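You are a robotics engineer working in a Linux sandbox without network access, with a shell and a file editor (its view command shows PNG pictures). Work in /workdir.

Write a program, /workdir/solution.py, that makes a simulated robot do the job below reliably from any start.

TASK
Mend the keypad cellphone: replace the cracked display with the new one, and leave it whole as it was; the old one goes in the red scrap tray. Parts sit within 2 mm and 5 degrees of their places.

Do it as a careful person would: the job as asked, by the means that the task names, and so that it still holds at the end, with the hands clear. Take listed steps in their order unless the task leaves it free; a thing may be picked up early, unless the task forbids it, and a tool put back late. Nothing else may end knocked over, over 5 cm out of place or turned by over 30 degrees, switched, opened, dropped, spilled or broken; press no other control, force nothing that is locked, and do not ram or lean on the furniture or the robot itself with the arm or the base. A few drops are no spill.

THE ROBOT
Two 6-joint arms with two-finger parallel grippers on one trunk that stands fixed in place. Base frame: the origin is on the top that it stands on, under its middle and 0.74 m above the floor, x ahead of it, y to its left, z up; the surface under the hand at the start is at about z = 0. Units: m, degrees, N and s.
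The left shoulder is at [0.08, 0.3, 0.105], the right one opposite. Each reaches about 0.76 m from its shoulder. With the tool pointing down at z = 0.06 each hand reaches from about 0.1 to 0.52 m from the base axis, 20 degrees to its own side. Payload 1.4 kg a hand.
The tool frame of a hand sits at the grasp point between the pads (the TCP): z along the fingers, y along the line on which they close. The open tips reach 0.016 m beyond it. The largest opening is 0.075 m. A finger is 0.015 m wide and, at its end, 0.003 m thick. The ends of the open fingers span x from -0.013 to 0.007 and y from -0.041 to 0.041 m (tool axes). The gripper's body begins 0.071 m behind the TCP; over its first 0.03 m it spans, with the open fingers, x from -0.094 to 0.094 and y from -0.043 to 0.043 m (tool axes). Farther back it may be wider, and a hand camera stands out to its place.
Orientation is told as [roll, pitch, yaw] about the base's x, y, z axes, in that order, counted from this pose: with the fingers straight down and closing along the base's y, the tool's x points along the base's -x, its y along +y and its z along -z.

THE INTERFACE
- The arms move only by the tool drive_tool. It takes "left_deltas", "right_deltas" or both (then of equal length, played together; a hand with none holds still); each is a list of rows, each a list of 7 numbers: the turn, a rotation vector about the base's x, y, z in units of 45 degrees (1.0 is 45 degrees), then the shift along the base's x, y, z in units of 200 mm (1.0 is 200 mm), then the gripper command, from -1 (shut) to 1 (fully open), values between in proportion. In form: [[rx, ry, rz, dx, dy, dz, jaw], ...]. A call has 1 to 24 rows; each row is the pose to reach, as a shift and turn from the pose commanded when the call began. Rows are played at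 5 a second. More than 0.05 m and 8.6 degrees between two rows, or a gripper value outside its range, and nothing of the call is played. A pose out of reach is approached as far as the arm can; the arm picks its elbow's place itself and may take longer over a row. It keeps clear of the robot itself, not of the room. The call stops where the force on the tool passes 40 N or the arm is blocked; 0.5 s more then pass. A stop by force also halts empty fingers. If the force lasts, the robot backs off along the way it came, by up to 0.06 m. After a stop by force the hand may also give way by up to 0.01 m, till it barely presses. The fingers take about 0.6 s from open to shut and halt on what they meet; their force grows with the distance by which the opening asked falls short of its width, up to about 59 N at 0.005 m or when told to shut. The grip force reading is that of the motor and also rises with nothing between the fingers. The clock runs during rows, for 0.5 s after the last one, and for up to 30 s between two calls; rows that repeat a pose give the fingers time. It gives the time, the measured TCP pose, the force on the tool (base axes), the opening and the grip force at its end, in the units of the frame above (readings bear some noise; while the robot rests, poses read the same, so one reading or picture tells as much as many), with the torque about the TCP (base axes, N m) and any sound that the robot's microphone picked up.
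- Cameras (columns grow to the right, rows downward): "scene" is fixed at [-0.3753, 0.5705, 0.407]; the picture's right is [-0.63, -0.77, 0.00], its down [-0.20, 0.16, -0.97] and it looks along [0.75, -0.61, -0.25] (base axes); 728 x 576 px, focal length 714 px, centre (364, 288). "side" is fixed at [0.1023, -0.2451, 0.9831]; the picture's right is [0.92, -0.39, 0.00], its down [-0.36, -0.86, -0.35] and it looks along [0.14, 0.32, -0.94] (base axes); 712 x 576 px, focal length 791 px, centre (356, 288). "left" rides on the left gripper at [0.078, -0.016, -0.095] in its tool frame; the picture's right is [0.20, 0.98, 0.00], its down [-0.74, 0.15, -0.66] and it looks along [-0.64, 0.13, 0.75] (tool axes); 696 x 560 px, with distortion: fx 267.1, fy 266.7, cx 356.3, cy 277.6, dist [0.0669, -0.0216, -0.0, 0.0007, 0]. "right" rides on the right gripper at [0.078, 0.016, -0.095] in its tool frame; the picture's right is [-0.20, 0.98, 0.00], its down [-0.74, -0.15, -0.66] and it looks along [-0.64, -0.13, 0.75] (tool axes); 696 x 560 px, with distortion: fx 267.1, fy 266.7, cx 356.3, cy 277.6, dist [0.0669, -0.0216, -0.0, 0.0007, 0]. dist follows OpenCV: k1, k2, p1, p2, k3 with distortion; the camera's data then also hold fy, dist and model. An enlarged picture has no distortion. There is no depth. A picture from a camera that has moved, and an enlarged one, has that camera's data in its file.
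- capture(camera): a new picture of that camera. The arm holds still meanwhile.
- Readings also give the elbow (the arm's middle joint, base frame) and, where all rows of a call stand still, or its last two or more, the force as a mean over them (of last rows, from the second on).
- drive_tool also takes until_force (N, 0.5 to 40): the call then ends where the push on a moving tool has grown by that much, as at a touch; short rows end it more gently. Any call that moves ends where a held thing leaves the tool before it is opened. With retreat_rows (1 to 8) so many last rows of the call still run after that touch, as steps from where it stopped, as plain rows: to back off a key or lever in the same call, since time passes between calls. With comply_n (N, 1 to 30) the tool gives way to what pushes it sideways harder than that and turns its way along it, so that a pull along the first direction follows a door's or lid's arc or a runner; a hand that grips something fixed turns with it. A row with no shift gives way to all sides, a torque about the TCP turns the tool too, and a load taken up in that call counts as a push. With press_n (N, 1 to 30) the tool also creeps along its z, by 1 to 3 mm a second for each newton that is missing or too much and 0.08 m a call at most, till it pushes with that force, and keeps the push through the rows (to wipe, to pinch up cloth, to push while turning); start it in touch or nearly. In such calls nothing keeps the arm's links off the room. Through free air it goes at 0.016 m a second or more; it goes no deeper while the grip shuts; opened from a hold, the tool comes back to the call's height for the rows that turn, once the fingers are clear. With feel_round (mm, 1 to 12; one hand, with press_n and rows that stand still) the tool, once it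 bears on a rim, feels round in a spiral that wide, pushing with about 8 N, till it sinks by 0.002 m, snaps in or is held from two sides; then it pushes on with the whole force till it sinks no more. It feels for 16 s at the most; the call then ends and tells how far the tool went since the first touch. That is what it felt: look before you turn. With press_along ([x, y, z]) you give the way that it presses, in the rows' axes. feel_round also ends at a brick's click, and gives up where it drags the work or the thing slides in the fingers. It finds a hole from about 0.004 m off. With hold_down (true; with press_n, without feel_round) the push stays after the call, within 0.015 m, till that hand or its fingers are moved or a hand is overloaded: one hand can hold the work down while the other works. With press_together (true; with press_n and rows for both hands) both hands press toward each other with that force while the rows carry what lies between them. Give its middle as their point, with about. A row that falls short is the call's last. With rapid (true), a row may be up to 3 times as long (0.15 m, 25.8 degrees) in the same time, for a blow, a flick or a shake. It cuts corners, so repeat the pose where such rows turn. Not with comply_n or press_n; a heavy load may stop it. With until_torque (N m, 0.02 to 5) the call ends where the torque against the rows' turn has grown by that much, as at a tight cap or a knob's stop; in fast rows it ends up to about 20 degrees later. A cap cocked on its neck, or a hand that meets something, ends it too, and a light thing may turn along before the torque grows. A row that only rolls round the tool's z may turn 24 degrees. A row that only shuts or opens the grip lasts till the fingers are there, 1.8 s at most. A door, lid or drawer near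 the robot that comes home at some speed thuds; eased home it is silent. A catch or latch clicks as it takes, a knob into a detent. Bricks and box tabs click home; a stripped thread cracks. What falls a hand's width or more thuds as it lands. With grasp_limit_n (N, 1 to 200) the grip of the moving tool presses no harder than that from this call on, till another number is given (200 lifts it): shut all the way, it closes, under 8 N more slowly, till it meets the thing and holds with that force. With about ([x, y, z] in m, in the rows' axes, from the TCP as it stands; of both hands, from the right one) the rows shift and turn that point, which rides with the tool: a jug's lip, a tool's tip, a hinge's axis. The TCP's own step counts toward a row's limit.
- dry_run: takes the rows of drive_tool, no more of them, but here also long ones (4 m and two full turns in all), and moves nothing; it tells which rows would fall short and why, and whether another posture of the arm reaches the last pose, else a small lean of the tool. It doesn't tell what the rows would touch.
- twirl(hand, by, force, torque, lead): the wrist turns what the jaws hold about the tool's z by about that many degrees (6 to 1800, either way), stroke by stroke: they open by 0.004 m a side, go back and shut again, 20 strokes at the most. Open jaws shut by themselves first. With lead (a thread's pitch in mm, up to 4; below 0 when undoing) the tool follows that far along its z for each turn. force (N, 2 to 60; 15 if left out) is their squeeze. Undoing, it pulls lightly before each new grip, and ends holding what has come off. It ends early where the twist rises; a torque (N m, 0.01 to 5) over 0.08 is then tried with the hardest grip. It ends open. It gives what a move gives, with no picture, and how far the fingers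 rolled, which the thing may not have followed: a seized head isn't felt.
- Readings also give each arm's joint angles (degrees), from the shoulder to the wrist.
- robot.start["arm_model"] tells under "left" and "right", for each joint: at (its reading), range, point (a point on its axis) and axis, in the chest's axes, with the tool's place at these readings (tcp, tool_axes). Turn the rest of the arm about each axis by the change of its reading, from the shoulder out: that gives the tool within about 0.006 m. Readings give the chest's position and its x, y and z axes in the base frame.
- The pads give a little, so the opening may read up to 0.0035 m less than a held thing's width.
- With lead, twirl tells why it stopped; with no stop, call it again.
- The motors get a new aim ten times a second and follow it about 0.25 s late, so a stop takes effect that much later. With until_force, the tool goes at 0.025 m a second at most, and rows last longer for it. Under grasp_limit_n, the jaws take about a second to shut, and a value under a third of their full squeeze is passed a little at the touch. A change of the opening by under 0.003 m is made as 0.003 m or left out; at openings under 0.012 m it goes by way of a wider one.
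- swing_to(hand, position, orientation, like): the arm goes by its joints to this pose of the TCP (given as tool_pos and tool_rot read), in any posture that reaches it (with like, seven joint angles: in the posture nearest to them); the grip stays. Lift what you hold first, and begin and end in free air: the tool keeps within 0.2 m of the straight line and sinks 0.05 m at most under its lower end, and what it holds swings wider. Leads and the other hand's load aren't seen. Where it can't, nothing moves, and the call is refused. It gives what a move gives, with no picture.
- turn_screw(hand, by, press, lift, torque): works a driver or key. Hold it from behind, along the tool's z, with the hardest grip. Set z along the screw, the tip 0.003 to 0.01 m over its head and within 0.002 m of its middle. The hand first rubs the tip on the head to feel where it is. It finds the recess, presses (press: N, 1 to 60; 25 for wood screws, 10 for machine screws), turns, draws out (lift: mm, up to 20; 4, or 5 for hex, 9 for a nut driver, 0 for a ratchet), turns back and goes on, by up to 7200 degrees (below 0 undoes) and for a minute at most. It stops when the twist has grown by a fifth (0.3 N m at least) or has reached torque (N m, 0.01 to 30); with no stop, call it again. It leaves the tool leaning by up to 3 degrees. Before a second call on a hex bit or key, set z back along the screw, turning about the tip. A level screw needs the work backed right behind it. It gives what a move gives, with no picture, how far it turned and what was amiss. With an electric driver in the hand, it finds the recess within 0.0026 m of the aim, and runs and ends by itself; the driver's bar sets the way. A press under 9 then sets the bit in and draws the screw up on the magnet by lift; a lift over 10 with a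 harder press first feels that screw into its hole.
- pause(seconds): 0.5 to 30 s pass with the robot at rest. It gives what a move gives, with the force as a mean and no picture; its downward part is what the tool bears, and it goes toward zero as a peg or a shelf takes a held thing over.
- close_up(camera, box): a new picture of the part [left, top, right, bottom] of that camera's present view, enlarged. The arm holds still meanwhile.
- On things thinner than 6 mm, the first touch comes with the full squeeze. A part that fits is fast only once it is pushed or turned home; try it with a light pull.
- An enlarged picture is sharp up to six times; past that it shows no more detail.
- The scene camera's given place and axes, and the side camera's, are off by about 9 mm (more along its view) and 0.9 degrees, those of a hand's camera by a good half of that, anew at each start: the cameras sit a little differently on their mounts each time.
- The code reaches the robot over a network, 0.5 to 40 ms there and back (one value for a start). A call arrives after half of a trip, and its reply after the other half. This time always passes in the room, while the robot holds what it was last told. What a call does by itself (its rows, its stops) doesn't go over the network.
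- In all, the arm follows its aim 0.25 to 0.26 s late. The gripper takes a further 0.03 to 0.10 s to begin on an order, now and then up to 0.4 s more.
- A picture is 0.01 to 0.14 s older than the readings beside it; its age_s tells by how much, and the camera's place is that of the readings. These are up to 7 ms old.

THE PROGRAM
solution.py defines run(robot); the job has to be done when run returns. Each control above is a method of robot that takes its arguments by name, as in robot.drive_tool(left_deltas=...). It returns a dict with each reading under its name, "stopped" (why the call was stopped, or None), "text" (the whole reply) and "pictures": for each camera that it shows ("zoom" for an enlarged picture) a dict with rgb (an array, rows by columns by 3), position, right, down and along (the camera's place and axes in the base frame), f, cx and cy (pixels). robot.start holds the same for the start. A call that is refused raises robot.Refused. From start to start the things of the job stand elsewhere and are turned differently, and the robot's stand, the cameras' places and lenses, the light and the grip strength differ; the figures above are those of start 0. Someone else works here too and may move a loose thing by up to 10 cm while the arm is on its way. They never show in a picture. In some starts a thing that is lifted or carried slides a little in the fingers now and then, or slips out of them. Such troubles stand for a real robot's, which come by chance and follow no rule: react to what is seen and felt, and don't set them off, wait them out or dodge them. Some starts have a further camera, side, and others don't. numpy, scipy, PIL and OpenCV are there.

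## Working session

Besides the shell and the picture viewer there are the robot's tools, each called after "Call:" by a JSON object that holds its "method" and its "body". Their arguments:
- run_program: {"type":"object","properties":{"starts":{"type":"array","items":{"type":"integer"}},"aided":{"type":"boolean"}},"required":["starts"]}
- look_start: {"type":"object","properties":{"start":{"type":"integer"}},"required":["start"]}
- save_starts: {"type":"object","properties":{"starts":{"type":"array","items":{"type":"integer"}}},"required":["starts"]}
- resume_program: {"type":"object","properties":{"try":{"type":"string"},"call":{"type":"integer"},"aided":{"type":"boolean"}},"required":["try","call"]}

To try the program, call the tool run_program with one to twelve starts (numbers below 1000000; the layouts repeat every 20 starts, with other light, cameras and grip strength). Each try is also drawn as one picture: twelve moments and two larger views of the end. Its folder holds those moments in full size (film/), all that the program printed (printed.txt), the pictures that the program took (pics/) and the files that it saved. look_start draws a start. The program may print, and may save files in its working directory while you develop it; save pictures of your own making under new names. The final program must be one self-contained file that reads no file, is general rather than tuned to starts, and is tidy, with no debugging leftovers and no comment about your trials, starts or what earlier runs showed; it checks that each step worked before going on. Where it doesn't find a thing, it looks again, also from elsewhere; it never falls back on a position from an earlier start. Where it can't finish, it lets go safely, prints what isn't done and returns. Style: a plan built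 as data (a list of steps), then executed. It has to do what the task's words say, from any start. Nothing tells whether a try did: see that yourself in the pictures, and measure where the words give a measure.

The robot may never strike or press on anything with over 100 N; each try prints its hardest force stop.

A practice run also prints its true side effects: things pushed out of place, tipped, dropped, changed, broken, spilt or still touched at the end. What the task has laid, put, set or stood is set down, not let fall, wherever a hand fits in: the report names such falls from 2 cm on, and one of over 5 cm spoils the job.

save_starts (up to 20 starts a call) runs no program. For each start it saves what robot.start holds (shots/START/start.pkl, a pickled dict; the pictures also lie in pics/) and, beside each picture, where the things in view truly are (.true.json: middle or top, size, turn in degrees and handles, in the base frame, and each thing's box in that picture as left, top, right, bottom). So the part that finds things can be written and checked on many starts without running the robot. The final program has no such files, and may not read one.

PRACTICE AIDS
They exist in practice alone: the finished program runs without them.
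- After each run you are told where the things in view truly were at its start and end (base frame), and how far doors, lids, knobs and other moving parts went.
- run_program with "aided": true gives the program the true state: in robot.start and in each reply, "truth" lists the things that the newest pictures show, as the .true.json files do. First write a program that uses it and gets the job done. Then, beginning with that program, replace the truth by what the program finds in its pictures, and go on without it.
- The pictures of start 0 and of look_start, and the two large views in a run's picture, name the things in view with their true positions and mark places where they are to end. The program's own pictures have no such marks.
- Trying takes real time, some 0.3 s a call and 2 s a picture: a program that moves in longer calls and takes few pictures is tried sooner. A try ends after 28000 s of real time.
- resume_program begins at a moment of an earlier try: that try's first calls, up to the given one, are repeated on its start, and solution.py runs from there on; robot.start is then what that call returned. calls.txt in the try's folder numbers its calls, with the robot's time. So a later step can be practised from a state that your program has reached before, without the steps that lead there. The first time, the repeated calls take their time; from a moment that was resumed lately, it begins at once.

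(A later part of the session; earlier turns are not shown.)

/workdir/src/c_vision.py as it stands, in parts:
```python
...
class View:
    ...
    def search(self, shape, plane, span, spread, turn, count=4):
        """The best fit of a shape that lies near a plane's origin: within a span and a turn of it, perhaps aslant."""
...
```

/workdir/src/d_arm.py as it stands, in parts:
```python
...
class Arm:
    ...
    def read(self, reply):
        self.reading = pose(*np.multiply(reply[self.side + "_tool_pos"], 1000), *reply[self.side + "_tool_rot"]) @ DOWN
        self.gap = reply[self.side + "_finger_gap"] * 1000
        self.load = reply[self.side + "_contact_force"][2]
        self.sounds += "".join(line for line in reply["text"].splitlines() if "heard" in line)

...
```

```bash
cd /workdir && cat src/b_shapes.py src/c_vision.py; cat dev/digest.py dev/rep.py
```

```text
# ----------------------------------------------------------------------------------------- shapes

# By what shares (red, green, blue) change on entering an outline; ANY stands for any change.
ANY, LIGHT, DARK, RED, GREEN, BLUE, YELLOW = range(7)
TONES = np.array([(0, 0, 0), (0.58, 0.58, 0.58), (-0.58, -0.58, -0.58), (1, -0.5, -0.5),
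                  (-0.8, 1, -0.2), (-1, 0.3, 0.7), (0.6, 0.4, -1)])
# An edge is sharp from everywhere, or only where the wall at it faces toward or away from the eye.
ALWAYS, NEAR, FAR = 0, 1, -1
RIB_ROWS, RIB_TOP, PEDESTAL_TOP, TRAY_FLOOR = (-75, 0, 75), 12, 12, 4


def box(x0, x1, y0, y1, radius=0, facets=4):
    """A rectangle, anticlockwise from its corner at (x1, y1)."""
    corners = np.array([(x1, y1), (x0, y1), (x0, y0), (x1, y0)], float)
    if not radius:
        return corners
    centres = corners - radius * np.array([(1, 1), (-1, 1), (-1, -1), (1, -1)])
    angles = np.radians(90 * np.arange(4)[:, None] + np.linspace(0, 90, facets + 1))
    return (centres[:, None] + radius * np.stack([np.cos(angles), np.sin(angles)], -1)).reshape(-1, 2)


def slab(length, width, radius=0, facets=4):
    return box(-length / 2, length / 2, -width / 2, width / 2, radius, facets)


def cuboid(size, margin=0):
    """The corners of a box that stands on the origin, widened by a margin."""
    return np.array([(x, y, z) for x, y in slab(size[0] + 2 * margin, size[1] + 2 * margin) for z in (0, size[2])])


def disc(x, y, radius, facets=16):
    angles = np.arange(facets) * 2 * np.pi / facets
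    return np.c_[x + radius * np.cos(angles), y + radius * np.sin(angles)]


class Shape:
    """Points on the edges of a rigid thing, and the convex solids by which it hides things."""

    def __init__(self):
        self.points, self.along, self.outward = np.zeros((3, 0, 3))
        self.tone, self.facing = np.zeros((2, 0), int)
        self.solids = []
        self.mark = None  # the tone of the edges by which it is told from its like

    def segment(self, start, end, outward, tone, count, facing=ALWAYS):
        start, run = np.array(start, float), np.subtract(end, start)
        self.points = np.r_[self.points, start + run * (np.arange(count)[:, None] + 0.5) / count]
        self.along = np.r_[self.along, [run / norm(run)] * count]
        self.outward = np.r_[self.outward, [outward] * count]
        self.tone = np.r_[self.tone, [tone] * count]
        self.facing = np.r_[self.facing, [facing] * count]
        return self

    def edge(self, outline, z, tone, facing=ALWAYS, step=2.0, sides=None):
        """Add a level outline, or the listed sides of it."""
        for side in range(len(outline)) if sides is None else sides:
            start, end = np.array(outline[side]), np.array(outline[(side + 1) % len(outline)])
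            length = norm(end - start)
            dx, dy = (end - start) / length
            self.segment((*start, z), (*end, z), (dy, -dx, 0), tone, max(1, round(length / step)), facing)
        return self

    def hull(self, corners):
        self.solids.append(np.unique(ConvexHull(corners).equations.round(5), axis=0))
        return self

    def solid(self, outline, bottom, top):
        return self.hull([(x, y, z) for x, y in outline for z in (bottom, top)])

    def block(self, outline, bottom, top, tone, step=2.0, sides=None):
        """Add a solid with upright walls, and its silhouette."""
        self.edge(outline, bottom, tone, NEAR, step, sides).edge(outline, top, tone, FAR, step, sides)
        return self.solid(outline, bottom, top)

    def placed(self, frame):
        shape = copy.copy(self)
        shape.points = apply(frame, self.points)
        shape.along, shape.outward = self.along @ frame[:3, :3].T, self.outward @ frame[:3, :3].T
        shape.solids = [faces @ inv(frame) for faces in self.solids]
        return shape

    def __add__(self, other):
        shape = Shape()
        for name in ("points", "along", "outward", "tone", "facing"):
            setattr(shape, name, np.r_[getattr(self, name), getattr(other, name)])
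        shape.solids = self.solids + other.solids
        return shape

    def hides(self, eye, points, margin):
        """Which points lie behind the solids, grown by the margin, as seen from the eye."""
        hidden = np.zeros(len(points), bool)
        for faces in self.solids:
            rate = (points - eye) @ faces[:, :3].T + 1e-9
            crossing = (margin - faces[:, :3] @ eye - faces[:, 3]) / rate
            enters = np.where(rate < 0, crossing, 0).max(1, initial=0)
            hidden |= enters < np.where(rate > 0, crossing, 1).min(1, initial=1)
        return hidden


@functools.lru_cache
def gripper(gap):
    """The fingers and the body of a hand, in its tool's frame."""
    shape = Shape()
    for side in (1, -1):
        def at(x, out, z):
            return x, side * (gap / 2 + out), z

        def section(z, back, thickness):
            return [at(x, out, z) for x in (6.5, back) for out in (0, thickness)]

        shape.segment(at(6.5, 2.91, 14), at(6.5, 6.85, -8), (0, side, 0), DARK, 14)
        shape.segment(at(6.5, 8.5, -14), at(6.5, 15, -29.5), (0, side, 0), DARK, 10)
        shape.segment(at(5, 0, 15.3), at(-4, 0, 15.3), (0, -side, 0), DARK, 8, NEAR)
        shape.segment(at(-5.94, 0, 14), at(-23.5, 0.3, -6), (0, -side, 0), DARK, 12, NEAR)
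        shape.segment(at(6, 1.1, 16), at(6, 2, 16), (0, 0, 1), DARK, 4)
        shape.hull(section(16, -5, 2.7) + section(-11, -29, 6.6))
        shape.hull(section(-11, -29, 6.6) + section(-50, -80, 22))
    return shape.solid(box(-90, 10, -65, 65), -110, -50)


def vice():
    """The vice with the phone's front shell in it; x runs from the keypad to the camera end."""
    plate, jaw, rim = box(-93.4, 94.2, -44.1, 43.6), box(-70, -56, -13.1, 12.75), slab(112.1, 47.1, 9)
    shape = Shape().edge(plate, 4.8, LIGHT, NEAR, step=2.5).edge(plate, 4.8, ANY, FAR, step=2.5)
    for x, y in itertools.product((-86, 86), (-36, 36)):
        shape.edge(disc(x, y, 3.85, 12), 7, LIGHT, NEAR).edge(disc(x, y, 3.85, 12), 7, ANY, FAR)
    shape.edge(box(-70, -56, -12.5, 12.2), 23.1, LIGHT, NEAR, step=1.2).edge(jaw, 23.1, BLUE, FAR, step=1.2)
    shape.edge(jaw, 6.8, DARK, NEAR, step=1, sides=[1])
    shape.edge(box(56, 69.5, -12.9, 12.6), 23.1, BLUE, FAR, sides=(0, 2, 3))
    shape.edge(rim, 23.65, DARK, FAR).edge(rim, 22, ANY, NEAR)
    shape.edge(box(-50, -8, -18, 18, 3), 23.9, LIGHT, step=1.5, sides=(4, 9, 14, 19))
    for x, y in itertools.product(np.arange(-45.5, -13, 8), (-11.5, 0, 11.5)):
        shape.edge(disc(x, y, 1.35, 6), 23.9, LIGHT)
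    for x, y in itertools.product((-48, 48), (-14, 14)):
        shape.solid(disc(x, y, 3.5, 8), 23, 27)
    shape.solid(box(-70, -55, -13, 13), 6, 22.9).solid(box(55, 70, -13, 13), 6, 22.9)
    return shape.solid(slab(100, 36), 6, 22).solid(box(74, 100, -11, 11), 6, 21).solid(slab(111.6, 46.6, 9), 22, 23)


def ribbed_rest():
    shape = Shape().block(slab(150, 220), 1.2, 3, BLUE, step=5)
    for x, y in itertools.product((-45, -15, 15, 45), RIB_ROWS):
        rib = box(x - 2.8, x + 2.8, y - 12.8, y + 12.8)
        shape.edge(rib, RIB_TOP, LIGHT, step=6).solid(rib, 3, RIB_TOP)
    return shape


def spare_rest():
    return Shape().block(slab(80, 70), 1.2, 3, BLUE, step=3)


def scrap_tray():
    return Shape().block(slab(130, 100, 8), 1, 24, RED, step=3)


def display(new):
    """The back of a display: a new one bears a green spot, the cracked one a red cross."""
    shape = Shape().edge(box(-21.9, 22.1, -17.6, 17.6), 3.8, ANY, FAR, step=1.5).solid(slab(44, 35), 0, 3.7)
    shape.edge(box(-22, -12, -11, 11), 3.8, YELLOW, step=1.2, sides=(0, 2, 3))
    shape.edge(box(-20.5, -17.4, -9.1, 9.1), 3.8, LIGHT, step=1.5)
    if new:
        shape.edge(disc(6.1, 2.05, 6.5, 24), 3.8, GREEN)
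    else:
        for angle in (45, -45):
            shape += Shape().edge(slab(23, 1.5), 3.8, RED, sides=(0, 2)).placed(pose(5.15, 1, yaw=angle))
    shape.mark = GREEN if new else RED
    return shape


def board():
    shape = Shape().edge(slab(107.1, 42.05, 7), 1, ANY).solid(slab(107, 42, 7.5), 0, 0.9)
    for shield in (box(5.95, 40.05, -15.05, 15.05), box(-30.1, -4.1, -9.05, 8.95)):
        shape.edge(shield, 2.75, LIGHT, step=1.5)
    shape.edge(box(-26, -10, -6, 6), 2.75, YELLOW, step=1.5)
    return shape.edge(disc(48, 14, 3.05), 1, LIGHT).edge(disc(-48, 14, 3.05), 1, LIGHT)


def chassis():
    body, rim = box(-56.1, 56.1, -23.35, 23.5, 8.7), box(-54.5, 54.3, -21.8, 21.8, 7.5, 2)
    shape = Shape().block(body, 0.25, 6.95, ANY, step=2.5).edge(body, 6.95, LIGHT, NEAR, step=2.5)
    for end in ([(-24.7, 21.8), *rim[3:9], (-24.7, -21.8)], [(29.2, -21.8), *rim[9:], *rim[:3], (29.2, 21.8)]):
        shape.edge(end, 12.1, ANY, FAR, step=2.5, sides=range(7)).edge(end, 12.1, LIGHT, NEAR, sides=range(7))
        shape.edge(end, 12.1, LIGHT, sides=[7]).solid(end, 7, 12.1)
    for x, y in itertools.product((-24.5, 19), (-22, 17.4)):
        shape.solid(box(x, x + 10, y, y + 4.6), 7, 12.1)
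    shape.edge(box(-15.6, 20.5, -11, 11.1), 7.1, LIGHT, step=1.5)
    return shape.edge(disc(43.9, 8, 3.9), 12.7, DARK).edge(disc(39.9, -7.95, 5.9, 24), 12.7, DARK)


def battery():
    label = box(-26.1, 21.4, -16.9, 16.85)
    shape = Shape().edge(label, 5.5, LIGHT, FAR, step=1.5, sides=(0, 1, 2)).edge(label, 5.5, LIGHT, step=1, sides=[3])
    shape.edge(box(-22.5, -13.5, -13.4, -4.4), 5.5, DARK, step=1, sides=(1, 2))
    for y in (5, 8, 11):
        shape.edge(box(23.65, 26.55, y - 0.9, y + 0.9), 5.5, YELLOW, step=1.5)
    return shape.solid(slab(53, 34), 0, 5.2)


def cover():
    body = slab(113.2, 47.7, 9.5)
    shape = Shape().edge(body, 6, RED, FAR, step=2.5).edge(body, 0, RED, NEAR, step=2.5, sides=(4, 14))
    shape.edge(box(-55.4, 55.5, -22.8, 23.2, 8.5), 6.95, ANY, NEAR, step=2.5).solid(body, 0, 6.2)
    for x in 34.6 + 2.2 * np.arange(5):
        shape.segment((x, -12, 7.35), (x, -4, 7.35), (-1, 0, 0), DARK, 3)
    return shape.edge(disc(43.6, 7.95, 4.8), 7.35, BLUE).edge(disc(43.6, 7.95, 3.5), 7.35, DARK)


# ----------------------------------------------------------------------------------------- vision

SCATTER = np.r_[np.zeros((1, 6)), np.random.default_rng(0).normal(size=(39, 6))]


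@dataclass
class Fit:
    """Where a shape was seen, the share of its edge points that met an edge, and how many were in view.

    The share is low if the shape's mark is missing: that tells the two displays apart.
    """
    frame: np.ndarray
    share: float
    count: int

    @property
    def merit(self):
        return self.share * self.count / (self.count + 30)


class View:
    """A picture of a hand's camera, with the camera's frame and the gripper that is in the way."""

    def __init__(self, picture, camera, blinds=None):
        rgb, self.focal = picture["rgb"], picture["f"]
        self.centre = np.array([picture["cx"], picture["cy"]]) - 0.5
        if picture.get("dist") is not None:
            ideal = np.array([[self.focal, 0, self.centre[0]], [0, self.focal, self.centre[1]], [0, 0, 1]])
            lens = ideal.copy()
            lens[1, 1] = picture["fy"]
            maps = cv2.initUndistortRectifyMap(lens, np.array(picture["dist"]), None, ideal, rgb.shape[1::-1], cv2.CV_32F)
            rgb = cv2.remap(rgb, *maps, cv2.INTER_LINEAR, borderMode=cv2.BORDER_REPLICATE)
        self.image = cv2.GaussianBlur(rgb.astype(np.float32) + 12, (0, 0), 0.7)
        self.size = np.array(rgb.shape[1::-1])
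        self.camera, self.eye, self.blinds = camera, camera[:3, 3], blinds or Shape()

    def behind(self, shape):
        """The same view, with one more shape in the way."""
        view = copy.copy(self)
        view.blinds = self.blinds + shape
        return view

    def project(self, points):
        local = apply(inv(self.camera), points)
        return local[..., :2] / np.maximum(local[..., 2:], 1) * self.focal + self.centre

    def scale(self, frame):
        """Pixels to the millimetre at a frame's origin."""
        return self.focal / max(apply(inv(self.camera), frame[:3, 3])[2], 50)

    def visible(self, shape, frame):
        """The indices of the shape's edge points that the picture should show."""
        eye, points = apply(inv(frame), self.eye), apply(frame, shape.points)
        pixels = self.project(points)
        shown = shape.facing * ((eye - shape.points) * shape.outward).sum(1) >= 0
        shown &= ((pixels > 4) & (pixels < self.size - 5)).all(1)
        shown &= ~shape.hides(eye, shape.points, -0.25) & ~self.blinds.hides(self.eye, points, 0.8)
        return np.flatnonzero(shown)

    def edges(self, shape, frame, shown, reach, count=4):
        """For each shown point: its normal in the picture, and the distances and weights of the edges along it."""
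        points = shape.points[shown]
        pixels = self.project(apply(frame, points))
        along = self.project(apply(frame, points + 0.1 * shape.along[shown])) - pixels
        along /= norm(along, axis=1)[:, None] + 1e-9
        normal = along[:, ::-1] * (-1, 1)
        outward = self.project(apply(frame, points + 0.1 * shape.outward[shown])) - pixels
        normal *= np.where((outward * normal).sum(1) < 0, -1, 1)[:, None]

        steps = np.arange(-reach - 1, reach + 1.1, 0.5)
        line = pixels[:, None] + steps[:, None] * normal[:, None]
        profile = sum(self.sample(self.image, line + aside * along[:, None]) for aside in (-1.5, 0, 1.5))
        profile /= profile.mean(1, keepdims=True)
        change, tone = profile[:, :-2] - profile[:, 2:], shape.tone[shown]
        strength = np.where((tone == ANY)[:, None], norm(change, axis=2), (change * TONES[tone][:, None]).sum(2))
        before, here, after = strength[:, :-2], strength[:, 1:-1], strength[:, 2:]
        peaks = here * ((here >= before) & (here > after) & (here > 0.04))
        places = steps[2:-2] + (peaks > 0) * 0.25 * (before - after) / np.minimum(before - 2 * here + after, -1e-9)
        best = np.arange(len(shown))[:, None], np.argsort(-peaks)[:, :count]
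        return normal, places[best], np.minimum(peaks[best] / 0.12, 1)

    @staticmethod
    def sample(image, pixels):
        return cv2.remap(image, pixels.astype(np.float32), None, cv2.INTER_LINEAR, borderMode=cv2.BORDER_REPLICATE)

    def track(self, shape, guess, spread, within=4.0):
        """Refine a frame that is right to within so many millimetres, from many starts at once.

        The spread tells how far the shape is expected to be shifted along and turned about its axes.
        """
        middle = pose(*shape.points.mean(0))
        frame, stiffness, scale = guess @ middle, 1 / np.square(spread), self.scale(guess @ middle)
        for reach, starts in zip(np.geomspace(max(1.4 * within * scale, 4), 2, 4), (40, 20, 10, 1)):
            shown = self.visible(shape, frame @ inv(middle))
            if len(shown) < 8:
                return Fit(guess, 0, len(shown))
            normal, places, weight = self.edges(shape, frame @ inv(middle), shown, round(reach))
            arms, seen = shape.points[shown] - middle[:3, 3], inv(self.camera) @ frame
            local = apply(seen, arms)
            sideways = (local[:, :2] * normal).sum(1) / local[:, 2]
            pull = (np.c_[normal, -sideways] * self.focal / local[:, 2:]) @ seen[:3, :3]
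            slope = np.c_[pull, np.radians(np.cross(arms, pull))]
            squares = (slope[:, :, None] * slope[:, None]).reshape(-1, 36)
            drift = offset(inv(guess @ middle) @ frame)
            motions = SCATTER[:starts] * np.divide(spread, spread[0]) * reach / scale / 3
            for width in np.geomspace(reach / 3, max(0.5, reach / 10), 7):
                miss = (motions @ slope.T)[..., None] - places
                match = 1 / (1 + (miss / width) ** 2)
                trust = weight * (match / width) ** 2
                motions = motions - np.linalg.solve(
                    (trust.sum(2) @ squares).reshape(-1, 6, 6) + np.diag(stiffness),
                    ((trust * miss).sum(2) @ slope + stiffness * (drift + motions))[..., None])[..., 0]
            best = np.argmax((weight * match).max(2).sum(1) - (drift + motions) ** 2 @ stiffness)
            frame = frame @ twist(motions[best])
        met = ((weight > 0) & (abs(miss[best]) < max(0.8, 0.25 * scale))).any(1)
        mark = met[shape.tone[shown] == shape.mark]
        return Fit(frame @ inv(middle), min(met.mean(), 2 * (mark.sum() + 1) / (len(mark) + 1)), len(shown))

    def candidates(self, shape, plane, span, turns, cell, count):
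        """Likely frames of a shape that lies on a plane, within span of the plane's origin."""
        shown = np.flatnonzero((shape.facing == NEAR) | ~shape.hides(np.array([0, 0, 1e3]), shape.points, -0.25))
        shown = shown[np.linspace(0, len(shown) - 1, min(len(shown), 160)).astype(int)]
        inner, border = int(span / cell), int(norm(shape.points[:, :2], axis=1).max() / cell) + 2
        ticks = np.arange(-inner - border, inner + border + 1) * cell
        smooth = cv2.GaussianBlur(np.log(self.image), (0, 0), 0.4 * cell * self.scale(plane))

        @functools.cache
        def gradients(z):
            pixels = self.project(apply(plane, np.stack(np.meshgrid(ticks, ticks, z), -1)[:, :, 0]))
            flat = self.sample(smooth, pixels)
            inside = ((pixels > 2) & (pixels < self.size - 3)).all(2)[..., None]
            return [cv2.Sobel(flat, -1, *axis, scale=0.25) * inside for axis in ((1, 0), (0, 1))]

        @functools.cache
        def response(z, tone, sector):
            gx, gy = gradients(z)
            cos, sin = np.cos(sector * np.pi / 12), np.sin(sector * np.pi / 12)
            across, along = -cos * gx - sin * gy, norm(cos * gy - sin * gx, axis=2)
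            strength = norm(across, axis=2) if tone == ANY else across @ TONES[tone]
            return cv2.dilate(np.clip((strength - 1.5 * along) / 0.15, 0, 1).astype(np.float32), np.ones((3, 3)))

        scores = np.zeros((len(turns), 2 * inner + 1, 2 * inner + 1), np.float32)
        for score, turn in zip(scores, turns):
            spin = pose(yaw=turn)
            points, outward = apply(spin, shape.points[shown]), apply(spin, shape.outward[shown])
            sectors = np.round(np.arctan2(outward[:, 1], outward[:, 0]) * 12 / np.pi).astype(int) % 24
            for (x, y, z), tone, sector in zip(points, shape.tone[shown], sectors):
                column, row = border + round(x / cell), border + round(y / cell)
                score += response(2 * cell * round(z / (2 * cell)), tone, sector)[
                    row:row + 2 * inner + 1, column:column + 2 * inner + 1]
            score[:] = cv2.blur(score, (3, 3))
        for _ in range(count):
            turn, row, column = np.unravel_index(scores.argmax(), scores.shape)
            yield plane @ pose((column - inner) * cell, (row - inner) * cell, yaw=turns[turn])
            alike = abs(wrap(np.subtract(turns, turns[turn]))) < 20
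            scores[alike, max(row - 3, 0):row + 4, max(column - 3, 0):column + 4] = 0

    def search(self, shape, plane, span, spread, turn, count=4):
        """The best fit of a shape that lies near a plane's origin: within a span and a turn of it, perhaps aslant."""
        cell = np.clip(span / 40, 1.5, 3)
        frames = [plane, *self.candidates(shape, plane, span, np.arange(-turn, turn, 5), cell, count)]
        best = max((self.track(shape, frame, spread, 2.5 * cell) for frame in frames), key=lambda fit: fit.merit)
        changes = [np.eye(4), HALF_TURN] if turn == 180 else [np.eye(4)]
        if best.share < 0.8:
            changes += [pose(roll=12), pose(roll=-12), pose(pitch=12), pose(pitch=-12)]
        return max(best, *(self.track(shape, best.frame @ change, spread) for change in changes), key=lambda fit: fit.merit)


#!/usr/bin/env python3
import sys,re,glob,numpy as np
names={'new display':'new display','board':'long green board','chassis':'grey chassis','battery':'white battery','back cover':'red back cover'}
for d in sorted(sum((glob.glob(f'/workdir/runs/{a}_start*') for a in sys.argv[1:]),[]),key=lambda s:(s.split('_start')[0],int(s.split('start')[1]))):
    L=open(d+'/log.txt').read().split('\n'); g=[]; gi=[]; cur=None; seat=[]; tr=[]; step=''; minsh={}; first={}; last={}; tilt={}; F=0
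    for l in L:
        w=l.split()
        if len(w)<2: continue
        if w[1]=='==': step=' '.join(w[2:-1])
        if w[1]=='--':
            if w[2]=='grasp': g.append(0); cur=g
            elif w[2]=='guide_in': gi.append([0,0]); cur=gi
            else: cur=None
        if w[1]=='HOLD': cur=None; m=re.search(r'tilt \[(\S+) (\S+)',l); tilt=m and np.hypot(float(m[1]),float(m[2]))
        if w[1] in 'lr' and w[2].startswith('10x') and cur is g and 'grasp_limit' not in l: g[-1]+=1
        if w[1] in 'lr' and w[2].startswith('10x') and cur is gi: gi[-1][0]+=1
        if w[1]=='MISS' and cur is gi: gi[-1][1]+=1
        if w[1]=='SEATED': v=np.array(re.search(r'\[(.*)\]',l)[1].split(),float); seat.append(f"{np.hypot(*v[:2]):.1f}/{v[2]:.1f}"+('' if 'True' in l else '!'))
        if w[1]=='!!': tr.append(f"{w[0]}:{l.split('(',1)[1][5:-2]}")
        if w[1] in('track','search') and step not in('survey','recover','calibrate'):
            m=re.search(r'q\d+ (.*) ([\d.]+)/(\d+) moved',l); k=m[1].split()[0][:4]; minsh[k]=min(minsh.get(k,1),float(m[2]))
        if w[1]=='truth':
            for n,t in names.items():
                m=re.search(t+r' \[(.*?)\] (\S+) (\S+?)(;|$)',l)
                if m and step=='put_in '+n: last[n]=(np.array(m[1].split(','),float),float(m[2]),m[3])
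            m=re.search(r'red back cover \[(.*?)\]',l)
            if m and 'ph' not in first: first['ph']=np.array(m[1].split(','),float)*[1,1,0]
    bad=[]
    for n,want in (('new display',(0,-18,25)),('board',(0,0,28.5)),('chassis',(0,0,30.7)),('battery',(0,-2.5,34)),('back cover',(0,0,35))):
        if n in last and 'ph' in first:
            e=last[n][0]-first['ph']-want
            if abs(e).max()>1.1 or abs(last[n][1]+90)>1.1 or last[n][2] not in('0','0.0'): bad.append(f"{n}{e.round(1).tolist()}{last[n][1:]}")
        elif 'ph' in first: bad.append(n+' unseen')
    print(d.split('/')[-1][4:].replace('start',''),f"tilt {tilt:.0f}" if tilt else '','grasp',*g,'| guide',*[f"{a}+{b-a}" for a,b in gi],'| seat',*seat,'| low',*[f"{k}{v*100:.0f}" for k,v in minsh.items() if v<0.68],'|',*bad,*tr)
def rep(f,a,b):
    f='/workdir/'+f; s=open(f).read(); assert s.count(a)==1,(f,s.count(a),a); open(f,'w').write(s.replace(a,b))
def cut(f,a,b,new):
    f='/workdir/'+f; s=open(f).read(); i=s.index(a); j=s.index(b,i) if b else len(s); open(f,'w').write(s[:i]+new+s[j:])
```

```bash
cd /workdir && ls runs | tail -20; sed -n '/^ 14[0-9] ==/,$p' runs/027_start80/log.txt | grep -v '^ *[0-9]*    [lr] ' | head -80
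```

```text
026_start66
026_start67
026_start68
026_start69
026_start70
026_start71
026_start72
026_start73
027_start72
027_start75
027_start76
027_start77
027_start78
027_start79
027_start80
027_start81
027_start82
027_start83
027_start84
027_start85
 148 == recover  t=225.5
 149 -- find_again cracked display t=227.0
 149 -- find cracked display   t=227.0
 151   search q151 cracked display 0.61/162 moved [44.60 106.97 2.42 -0.24 4.80 101.43] at [281.76 -15.92 2.42 -0.24 4.80 -14.98] 0.5s
 151   search q151 cracked display 0.62/162 moved [44.66 106.98 -11.70 -0.27 5.02 101.37] at [281.75 -15.99 2.30 -0.27 5.02 -15.04] 0.4s
 151   search q151 cracked display 0.63/162 moved [49.06 110.42 -32.14 -2.83 3.88 100.34] at [282.88 -21.45 -4.14 -2.83 3.88 -16.07] 0.4s
 152   search q152 cracked display 0.97/162 moved [-1.74 3.31 5.43 2.75 -4.06 1.71] at [282.54 -17.63 1.23 0.04 -0.09 -14.17] 0.3s
 152 truth new display [192.0, 5.0, 14.0] -107.0 0; white battery [200.0, 209.0, 3.0] -90.0 0; grey chassis [264.0, 465.0, 6.0] 0.0 0; red back cover [375.0, 335.0, 10.0] -90.0 0; cracked display [285.0, -9.0, 2.0] -14.0 0; spare part rest [192.0, 5.0, 6.0] -107.0 0; red scrap tray [365.0, -120.0, 13.0] -90.0 0; ribbed parts rest [300.0, 335.0, 6.0] -90.0 0
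 152 == discard cracked display t=232.0
 152 -- pick_up cracked display right t=232.0
 152 -- grasp right cracked display cracked display t=232.0
 155   search q155 cracked display 0.99/162 moved [-5.74 -1.50 0.41 -0.32 0.47 2.14] at [276.61 -17.68 1.62 -0.28 0.38 -12.03] 0.3s
 158   search q158 cracked display 0.98/162 moved [0.50 0.13 -0.21 0.24 -0.15 0.06] at [277.13 -17.66 1.41 -0.03 0.23 -11.97] 0.3s
 160   track q160 cracked display 0.99/162 moved [0.13 0.25 -0.10 0.04 -0.12 0.02] at [277.30 -17.44 1.31 0.01 0.11 -11.95] 0.0s
 162   track q162 cracked display 0.99/162 moved [0.01 -0.35 0.02 -0.10 -0.07 -0.11] at [277.23 -17.78 1.33 -0.09 0.04 -12.06] 0.0s
 165   track q165 cracked display 0.99/162 moved [-0.24 0.13 -0.59 -0.11 -0.06 0.01] at [277.03 -17.60 0.75 -0.20 -0.02 -12.04] 0.0s
 168   track q168 cracked display 1.00/162 moved [-0.29 -0.05 -0.25 0.21 -0.13 0.25] at [276.74 -17.59 0.50 0.01 -0.15 -11.79] 0.0s
 171   track q171 cracked display 1.00/162 moved [-0.22 -0.20 -0.05 -0.23 0.16 -0.11] at [276.48 -17.74 0.45 -0.21 0.01 -11.89] 0.0s
 174   track q174 cracked display 0.99/162 moved [0.06 -0.17 -0.42 0.10 -0.21 0.22] at [276.51 -17.92 0.03 -0.11 -0.20 -11.67] 0.0s
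 177   track q177 cracked display 1.00/162 moved [0.17 -0.12 -0.44 -0.08 -0.05 -0.08] at [276.65 -18.07 -0.40 -0.20 -0.25 -11.75] 0.0s
 180   track q180 cracked display 1.00/162 moved [-0.03 -0.34 0.02 0.07 0.15 0.05] at [276.54 -18.40 -0.38 -0.13 -0.10 -11.70] 0.0s
 183   track q183 cracked display 1.00/162 moved [-0.19 -0.04 0.00 -0.05 -0.01 0.03] at [276.35 -18.41 -0.38 -0.18 -0.11 -11.67] 0.0s
 186   track q186 cracked display 1.00/162 moved [-0.02 -0.10 -0.02 -0.28 0.11 -0.13] at [276.31 -18.50 -0.40 -0.45 0.00 -11.80] 0.0s
 189   track q189 cracked display 1.00/162 moved [-0.20 0.08 -0.10 0.07 -0.10 0.11] at [276.12 -18.39 -0.50 -0.38 -0.10 -11.69] 0.0s
 192   track q192 cracked display 0.99/162 moved [0.20 -0.49 0.10 0.03 -0.00 -0.06] at [276.22 -18.90 -0.40 -0.36 -0.10 -11.75] 0.0s
 195   track q195 cracked display 0.99/162 moved [-0.26 -0.32 -0.17 0.01 0.05 0.12] at [275.90 -19.17 -0.57 -0.35 -0.05 -11.62] 0.0s
 198   track q198 cracked display 1.00/162 moved [-0.29 -0.32 0.18 -0.11 0.04 -0.02] at [275.55 -19.42 -0.39 -0.46 -0.01 -11.64] 0.0s
 201   track q201 cracked display 1.00/162 moved [0.06 0.10 0.21 -0.22 0.12 -0.17] at [275.63 -19.33 -0.18 -0.68 0.11 -11.81] 0.0s
 204   track q204 cracked display 1.00/162 moved [-0.11 -0.10 -0.31 -0.12 -0.05 0.04] at [275.50 -19.41 -0.48 -0.80 0.06 -11.78] 0.0s
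 207   track q207 cracked display 1.00/162 moved [-0.18 -0.58 -0.25 0.29 0.07 0.11] at [275.21 -19.95 -0.72 -0.51 0.14 -11.66] 0.0s
 210   track q210 cracked display 1.00/162 moved [-0.12 -0.11 0.27 -0.23 0.02 -0.07] at [275.07 -20.03 -0.45 -0.73 0.15 -11.73] 0.0s
 213   track q213 cracked display 1.00/162 moved [0.13 -0.63 -0.72 -0.01 -0.07 0.09] at [275.06 -20.68 -1.15 -0.74 0.09 -11.64] 0.0s
 216   track q216 cracked display 1.00/162 moved [-0.09 0.39 0.16 0.15 -0.00 0.04] at [275.06 -20.28 -1.00 -0.60 0.08 -11.60] 0.0s
 219   track q219 cracked display 1.00/162 moved [0.29 0.01 0.21 -0.11 -0.11 -0.04] at [275.35 -20.33 -0.80 -0.70 -0.03 -11.64] 0.0s
 222   track q222 cracked display 1.00/162 moved [-0.06 -0.50 -0.42 -0.09 0.07 0.04] at [275.18 -20.82 -1.21 -0.80 0.04 -11.60] 0.0s
 225   track q225 cracked display 0.99/162 moved [0.05 0.12 0.14 -0.07 -0.09 -0.01] at [275.26 -20.71 -1.07 -0.86 -0.05 -11.62] 0.0s
 228   track q228 cracked display 1.00/162 moved [-0.10 0.24 0.32 0.08 0.09 -0.01] at [275.21 -20.45 -0.76 -0.78 0.05 -11.62] 0.0s
 228 !! Trouble('the cracked display cannot be gripped well')
 228 truth new display [192.0, 5.0, 14.0] -107.0 0; white battery [200.0, 209.0, 3.0] -90.0 0; grey chassis [264.0, 465.0, 6.0] 0.0 0; red back cover [375.0, 335.0, 10.0] -90.0 0; cracked display [285.0, -9.0, 2.0] -14.0 0; spare part rest [192.0, 5.0, 6.0] -107.0 0; ribbed parts rest [300.0, 335.0, 6.0] -90.0 0; red scrap tray [365.0, -120.0, 13.0] -90.0 0
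 228 == recover  t=329.4
 229 truth new display [192.0, 5.0, 14.0] -107.0 0; white battery [200.0, 209.0, 3.0] -90.0 0; grey chassis [264.0, 465.0, 6.0] 0.0 0; red back cover [375.0, 335.0, 10.0] -90.0 0; cracked display [285.0, -9.0, 2.0] -14.0 0; spare part rest [192.0, 5.0, 6.0] -107.0 0; ribbed parts rest [300.0, 335.0, 6.0] -90.0 0; red scrap tray [365.0, -120.0, 13.0] -90.0 0
 229 == discard cracked display t=331.0
 229 -- pick_up cracked display right t=331.0
 229 -- grasp right cracked display cracked display t=331.0
 232   search q232 cracked display 0.99/162 moved [2.48 2.59 3.29 0.68 0.50 -0.67] at [278.18 -18.37 2.49 -0.11 0.54 -12.30] 0.3s
 235   search q235 cracked display 0.99/162 moved [0.21 -0.10 -1.18 0.12 -0.30 0.07] at [278.35 -18.50 1.31 0.01 0.24 -12.23] 0.3s
 237   track q237 cracked display 0.99/162 moved [-1.59 0.73 -0.22 0.18 -0.36 0.40] at [276.95 -17.46 1.10 0.19 -0.12 -11.84] 0.0s
 240   track q240 cracked display 1.00/162 moved [-0.16 -0.27 -0.37 -0.23 0.09 0.03] at [276.74 -17.69 0.72 -0.04 -0.03 -11.81] 0.0s
 243   track q243 cracked display 0.99/162 moved [0.11 -0.30 -0.49 0.09 -0.12 0.10] at [276.79 -18.00 0.24 0.05 -0.15 -11.71] 0.0s
 246   track q246 cracked display 0.99/162 moved [0.07 -0.12 -0.12 -0.22 0.11 -0.13] at [276.83 -18.13 0.12 -0.17 -0.05 -11.85] 0.0s
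 249   track q249 cracked display 1.00/162 moved [-0.04 -0.10 -0.37 0.15 -0.00 0.13] at [276.77 -18.22 -0.25 -0.03 -0.05 -11.71] 0.0s
 252   track q252 cracked display 1.00/162 moved [-0.51 0.29 -0.09 -0.17 -0.15 -0.02] at [276.34 -17.84 -0.34 -0.20 -0.20 -11.73] 0.0s
 255   track q255 cracked display 1.00/162 moved [0.12 -0.10 0.04 0.11 0.07 0.07] at [276.44 -17.96 -0.29 -0.09 -0.13 -11.66] 0.0s
 258   track q258 cracked display 0.99/162 moved [0.06 -0.15 -0.13 -0.06 0.01 -0.06] at [276.47 -18.12 -0.43 -0.15 -0.12 -11.72] 0.0s
 261   track q261 cracked display 1.00/162 moved [-0.08 0.10 0.05 0.01 0.01 -0.01] at [276.41 -18.00 -0.37 -0.14 -0.11 -11.73] 0.0s
 264   track q264 cracked display 1.00/162 moved [0.11 -0.23 -0.31 0.07 -0.01 0.03] at [276.47 -18.25 -0.68 -0.07 -0.12 -11.70] 0.0s
 267   track q267 cracked display 1.00/162 moved [-0.10 0.04 0.11 -0.27 0.05 -0.04] at [276.39 -18.19 -0.57 -0.34 -0.07 -11.74] 0.0s
 270   track q270 cracked display 1.00/162 moved [-0.43 -0.32 0.20 -0.00 -0.02 0.06] at [275.90 -18.41 -0.37 -0.35 -0.09 -11.68] 0.0s
 273   track q273 cracked display 1.00/162 moved [0.24 -0.10 -0.22 0.09 0.01 -0.01] at [276.12 -18.56 -0.59 -0.26 -0.08 -11.69] 0.0s
 276   track q276 cracked display 1.00/162 moved [-0.17 0.19 0.25 -0.23 0.19 -0.09] at [275.99 -18.34 -0.33 -0.49 0.11 -11.78] 0.0s
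 279   track q279 cracked display 0.99/162 moved [-0.19 -0.48 -0.22 0.10 -0.14 0.08] at [275.71 -18.77 -0.55 -0.38 -0.03 -11.70] 0.0s
 282   track q282 cracked display 1.00/162 moved [0.05 -0.06 -0.06 0.08 0.02 0.10] at [275.75 -18.84 -0.61 -0.31 -0.01 -11.60] 0.0s
 285   track q285 cracked display 0.99/162 moved [-0.10 -0.01 -0.02 -0.09 0.03 -0.05] at [275.65 -18.83 -0.63 -0.39 0.01 -11.64] 0.0s
 288   track q288 cracked display 1.00/162 moved [0.11 -0.05 -0.00 -0.06 -0.02 -0.02] at [275.75 -18.90 -0.63 -0.46 -0.01 -11.66] 0.0s
 291   track q291 cracked display 1.00/162 moved [-0.10 -0.19 0.12 -0.03 -0.02 -0.02] at [275.61 -19.06 -0.52 -0.49 -0.02 -11.68] 0.0s
 294   track q294 cracked display 1.00/162 moved [-0.28 -0.30 -0.06 -0.09 0.05 -0.01] at [275.27 -19.30 -0.58 -0.58 0.03 -11.69] 0.0s
 297   track q297 cracked display 1.00/162 moved [0.16 -0.03 0.03 0.11 0.02 0.06] at [275.42 -19.36 -0.54 -0.48 0.05 -11.62] 0.0s
 300   track q300 cracked display 0.99/162 moved [-0.08 -0.23 0.02 -0.07 -0.05 0.03] at [275.30 -19.57 -0.52 -0.55 0.00 -11.59] 0.0s
 303   track q303 cracked display 0.99/162 moved [0.01 -0.11 -0.04 -0.30 0.18 -0.21] at [275.29 -19.67 -0.56 -0.85 0.18 -11.81] 0.0s
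 306   track q306 cracked display 1.00/162 moved [-0.08 0.03 0.04 0.30 -0.10 0.20] at [275.22 -19.63 -0.52 -0.55 0.08 -11.61] 0.0s
 306 !! Trouble('the cracked display cannot be gripped well')
 306 truth new display [192.0, 5.0, 14.0] -107.0 0; white battery [200.0, 209.0, 3.0] -90.0 0; grey chassis [264.0, 465.0, 6.0] 0.0 0; red back cover [375.0, 335.0, 10.0] -90.0 0; cracked display [285.0, -9.0, 2.0] -14.0 0; spare part rest [192.0, 5.0, 6.0] -107.0 0; ribbed parts rest [300.0, 335.0, 6.0] -90.0 0; red scrap tray [365.0, -120.0, 13.0] -90.0 0
 306 == recover  t=422.0
 307 truth new display [192.0, 5.0, 14.0] -107.0 0; white battery [200.0, 209.0, 3.0] -90.0 0; grey chassis [264.0, 465.0, 6.0] 0.0 0; red back cover [375.0, 335.0, 10.0] -90.0 0; cracked display [285.0, -9.0, 2.0] -14.0 0; spare part rest [192.0, 5.0, 6.0] -107.0 0; ribbed parts rest [300.0, 335.0, 6.0] -90.0 0; red scrap tray [365.0, -120.0, 13.0] -90.0 0
 307 == discard cracked display t=423.6
 307 -- pick_up cracked display right t=423.6
 307 -- grasp right cracked display cracked display t=423.6
 310   search q310 cracked display 1.00/162 moved [2.22 2.07 2.97 0.33 0.52 -0.63] at [277.82 -18.01 2.42 -0.22 0.60 -12.24] 0.4s
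 313   search q313 cracked display 1.00/162 moved [0.27 0.01 -0.90 0.43 -0.27 -0.04] at [278.07 -18.06 1.52 0.21 0.33 -12.27] 0.3s
 315   track q315 cracked display 1.00/162 moved [-1.32 0.37 -0.23 -0.16 -0.25 0.36] at [276.86 -17.42 1.30 0.05 0.08 -11.92] 0.0s
```

```bash
cd /workdir && python3 - <<'E'
import glob,re,collections
c=collections.Counter()
for d in sorted(glob.glob('runs/02[0-7]_start*')):
    step='';sub=''
    try: L=open(d+'/log.txt').read().split('\n')
    except: continue
    for l in L:
        w=l.split()
        if len(w)<2: continue
        if w[1]=='==': step=' '.join(w[2:-1]); sub=''
        if w[1]=='--': sub=w[2]
        m=re.search(r"heard[^']*",l)
        if m: c[(step,sub,'press' if 'press_n' in l else 'touch' if 'until_force' in l else '',re.sub(r'[\d.]+','#',m[0])[:90])]+=1
for k,v in sorted(c.items()): print(v,k)
E
grep -h "SEATED.*False" runs/02[0-7]_start*/log.txt; grep -l "did not click" runs/02[0-7]_start*/log.txt
```

```text
65 ('put_aside back cover', 'grasp', '', 'heard: pop')
65 ('put_aside chassis', 'grasp', '', 'heard: pop')
1 ('put_in back cover', 'grasp', '', 'heard: pop')
63 ('put_in back cover', 'guide_in', 'press', 'heard: snap')
62 ('put_in chassis', 'guide_in', 'press', 'heard: snap')
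 396 SEATED back cover False [-1.04 -1.01 2.59 0.08 -2.11 -0.68]
```

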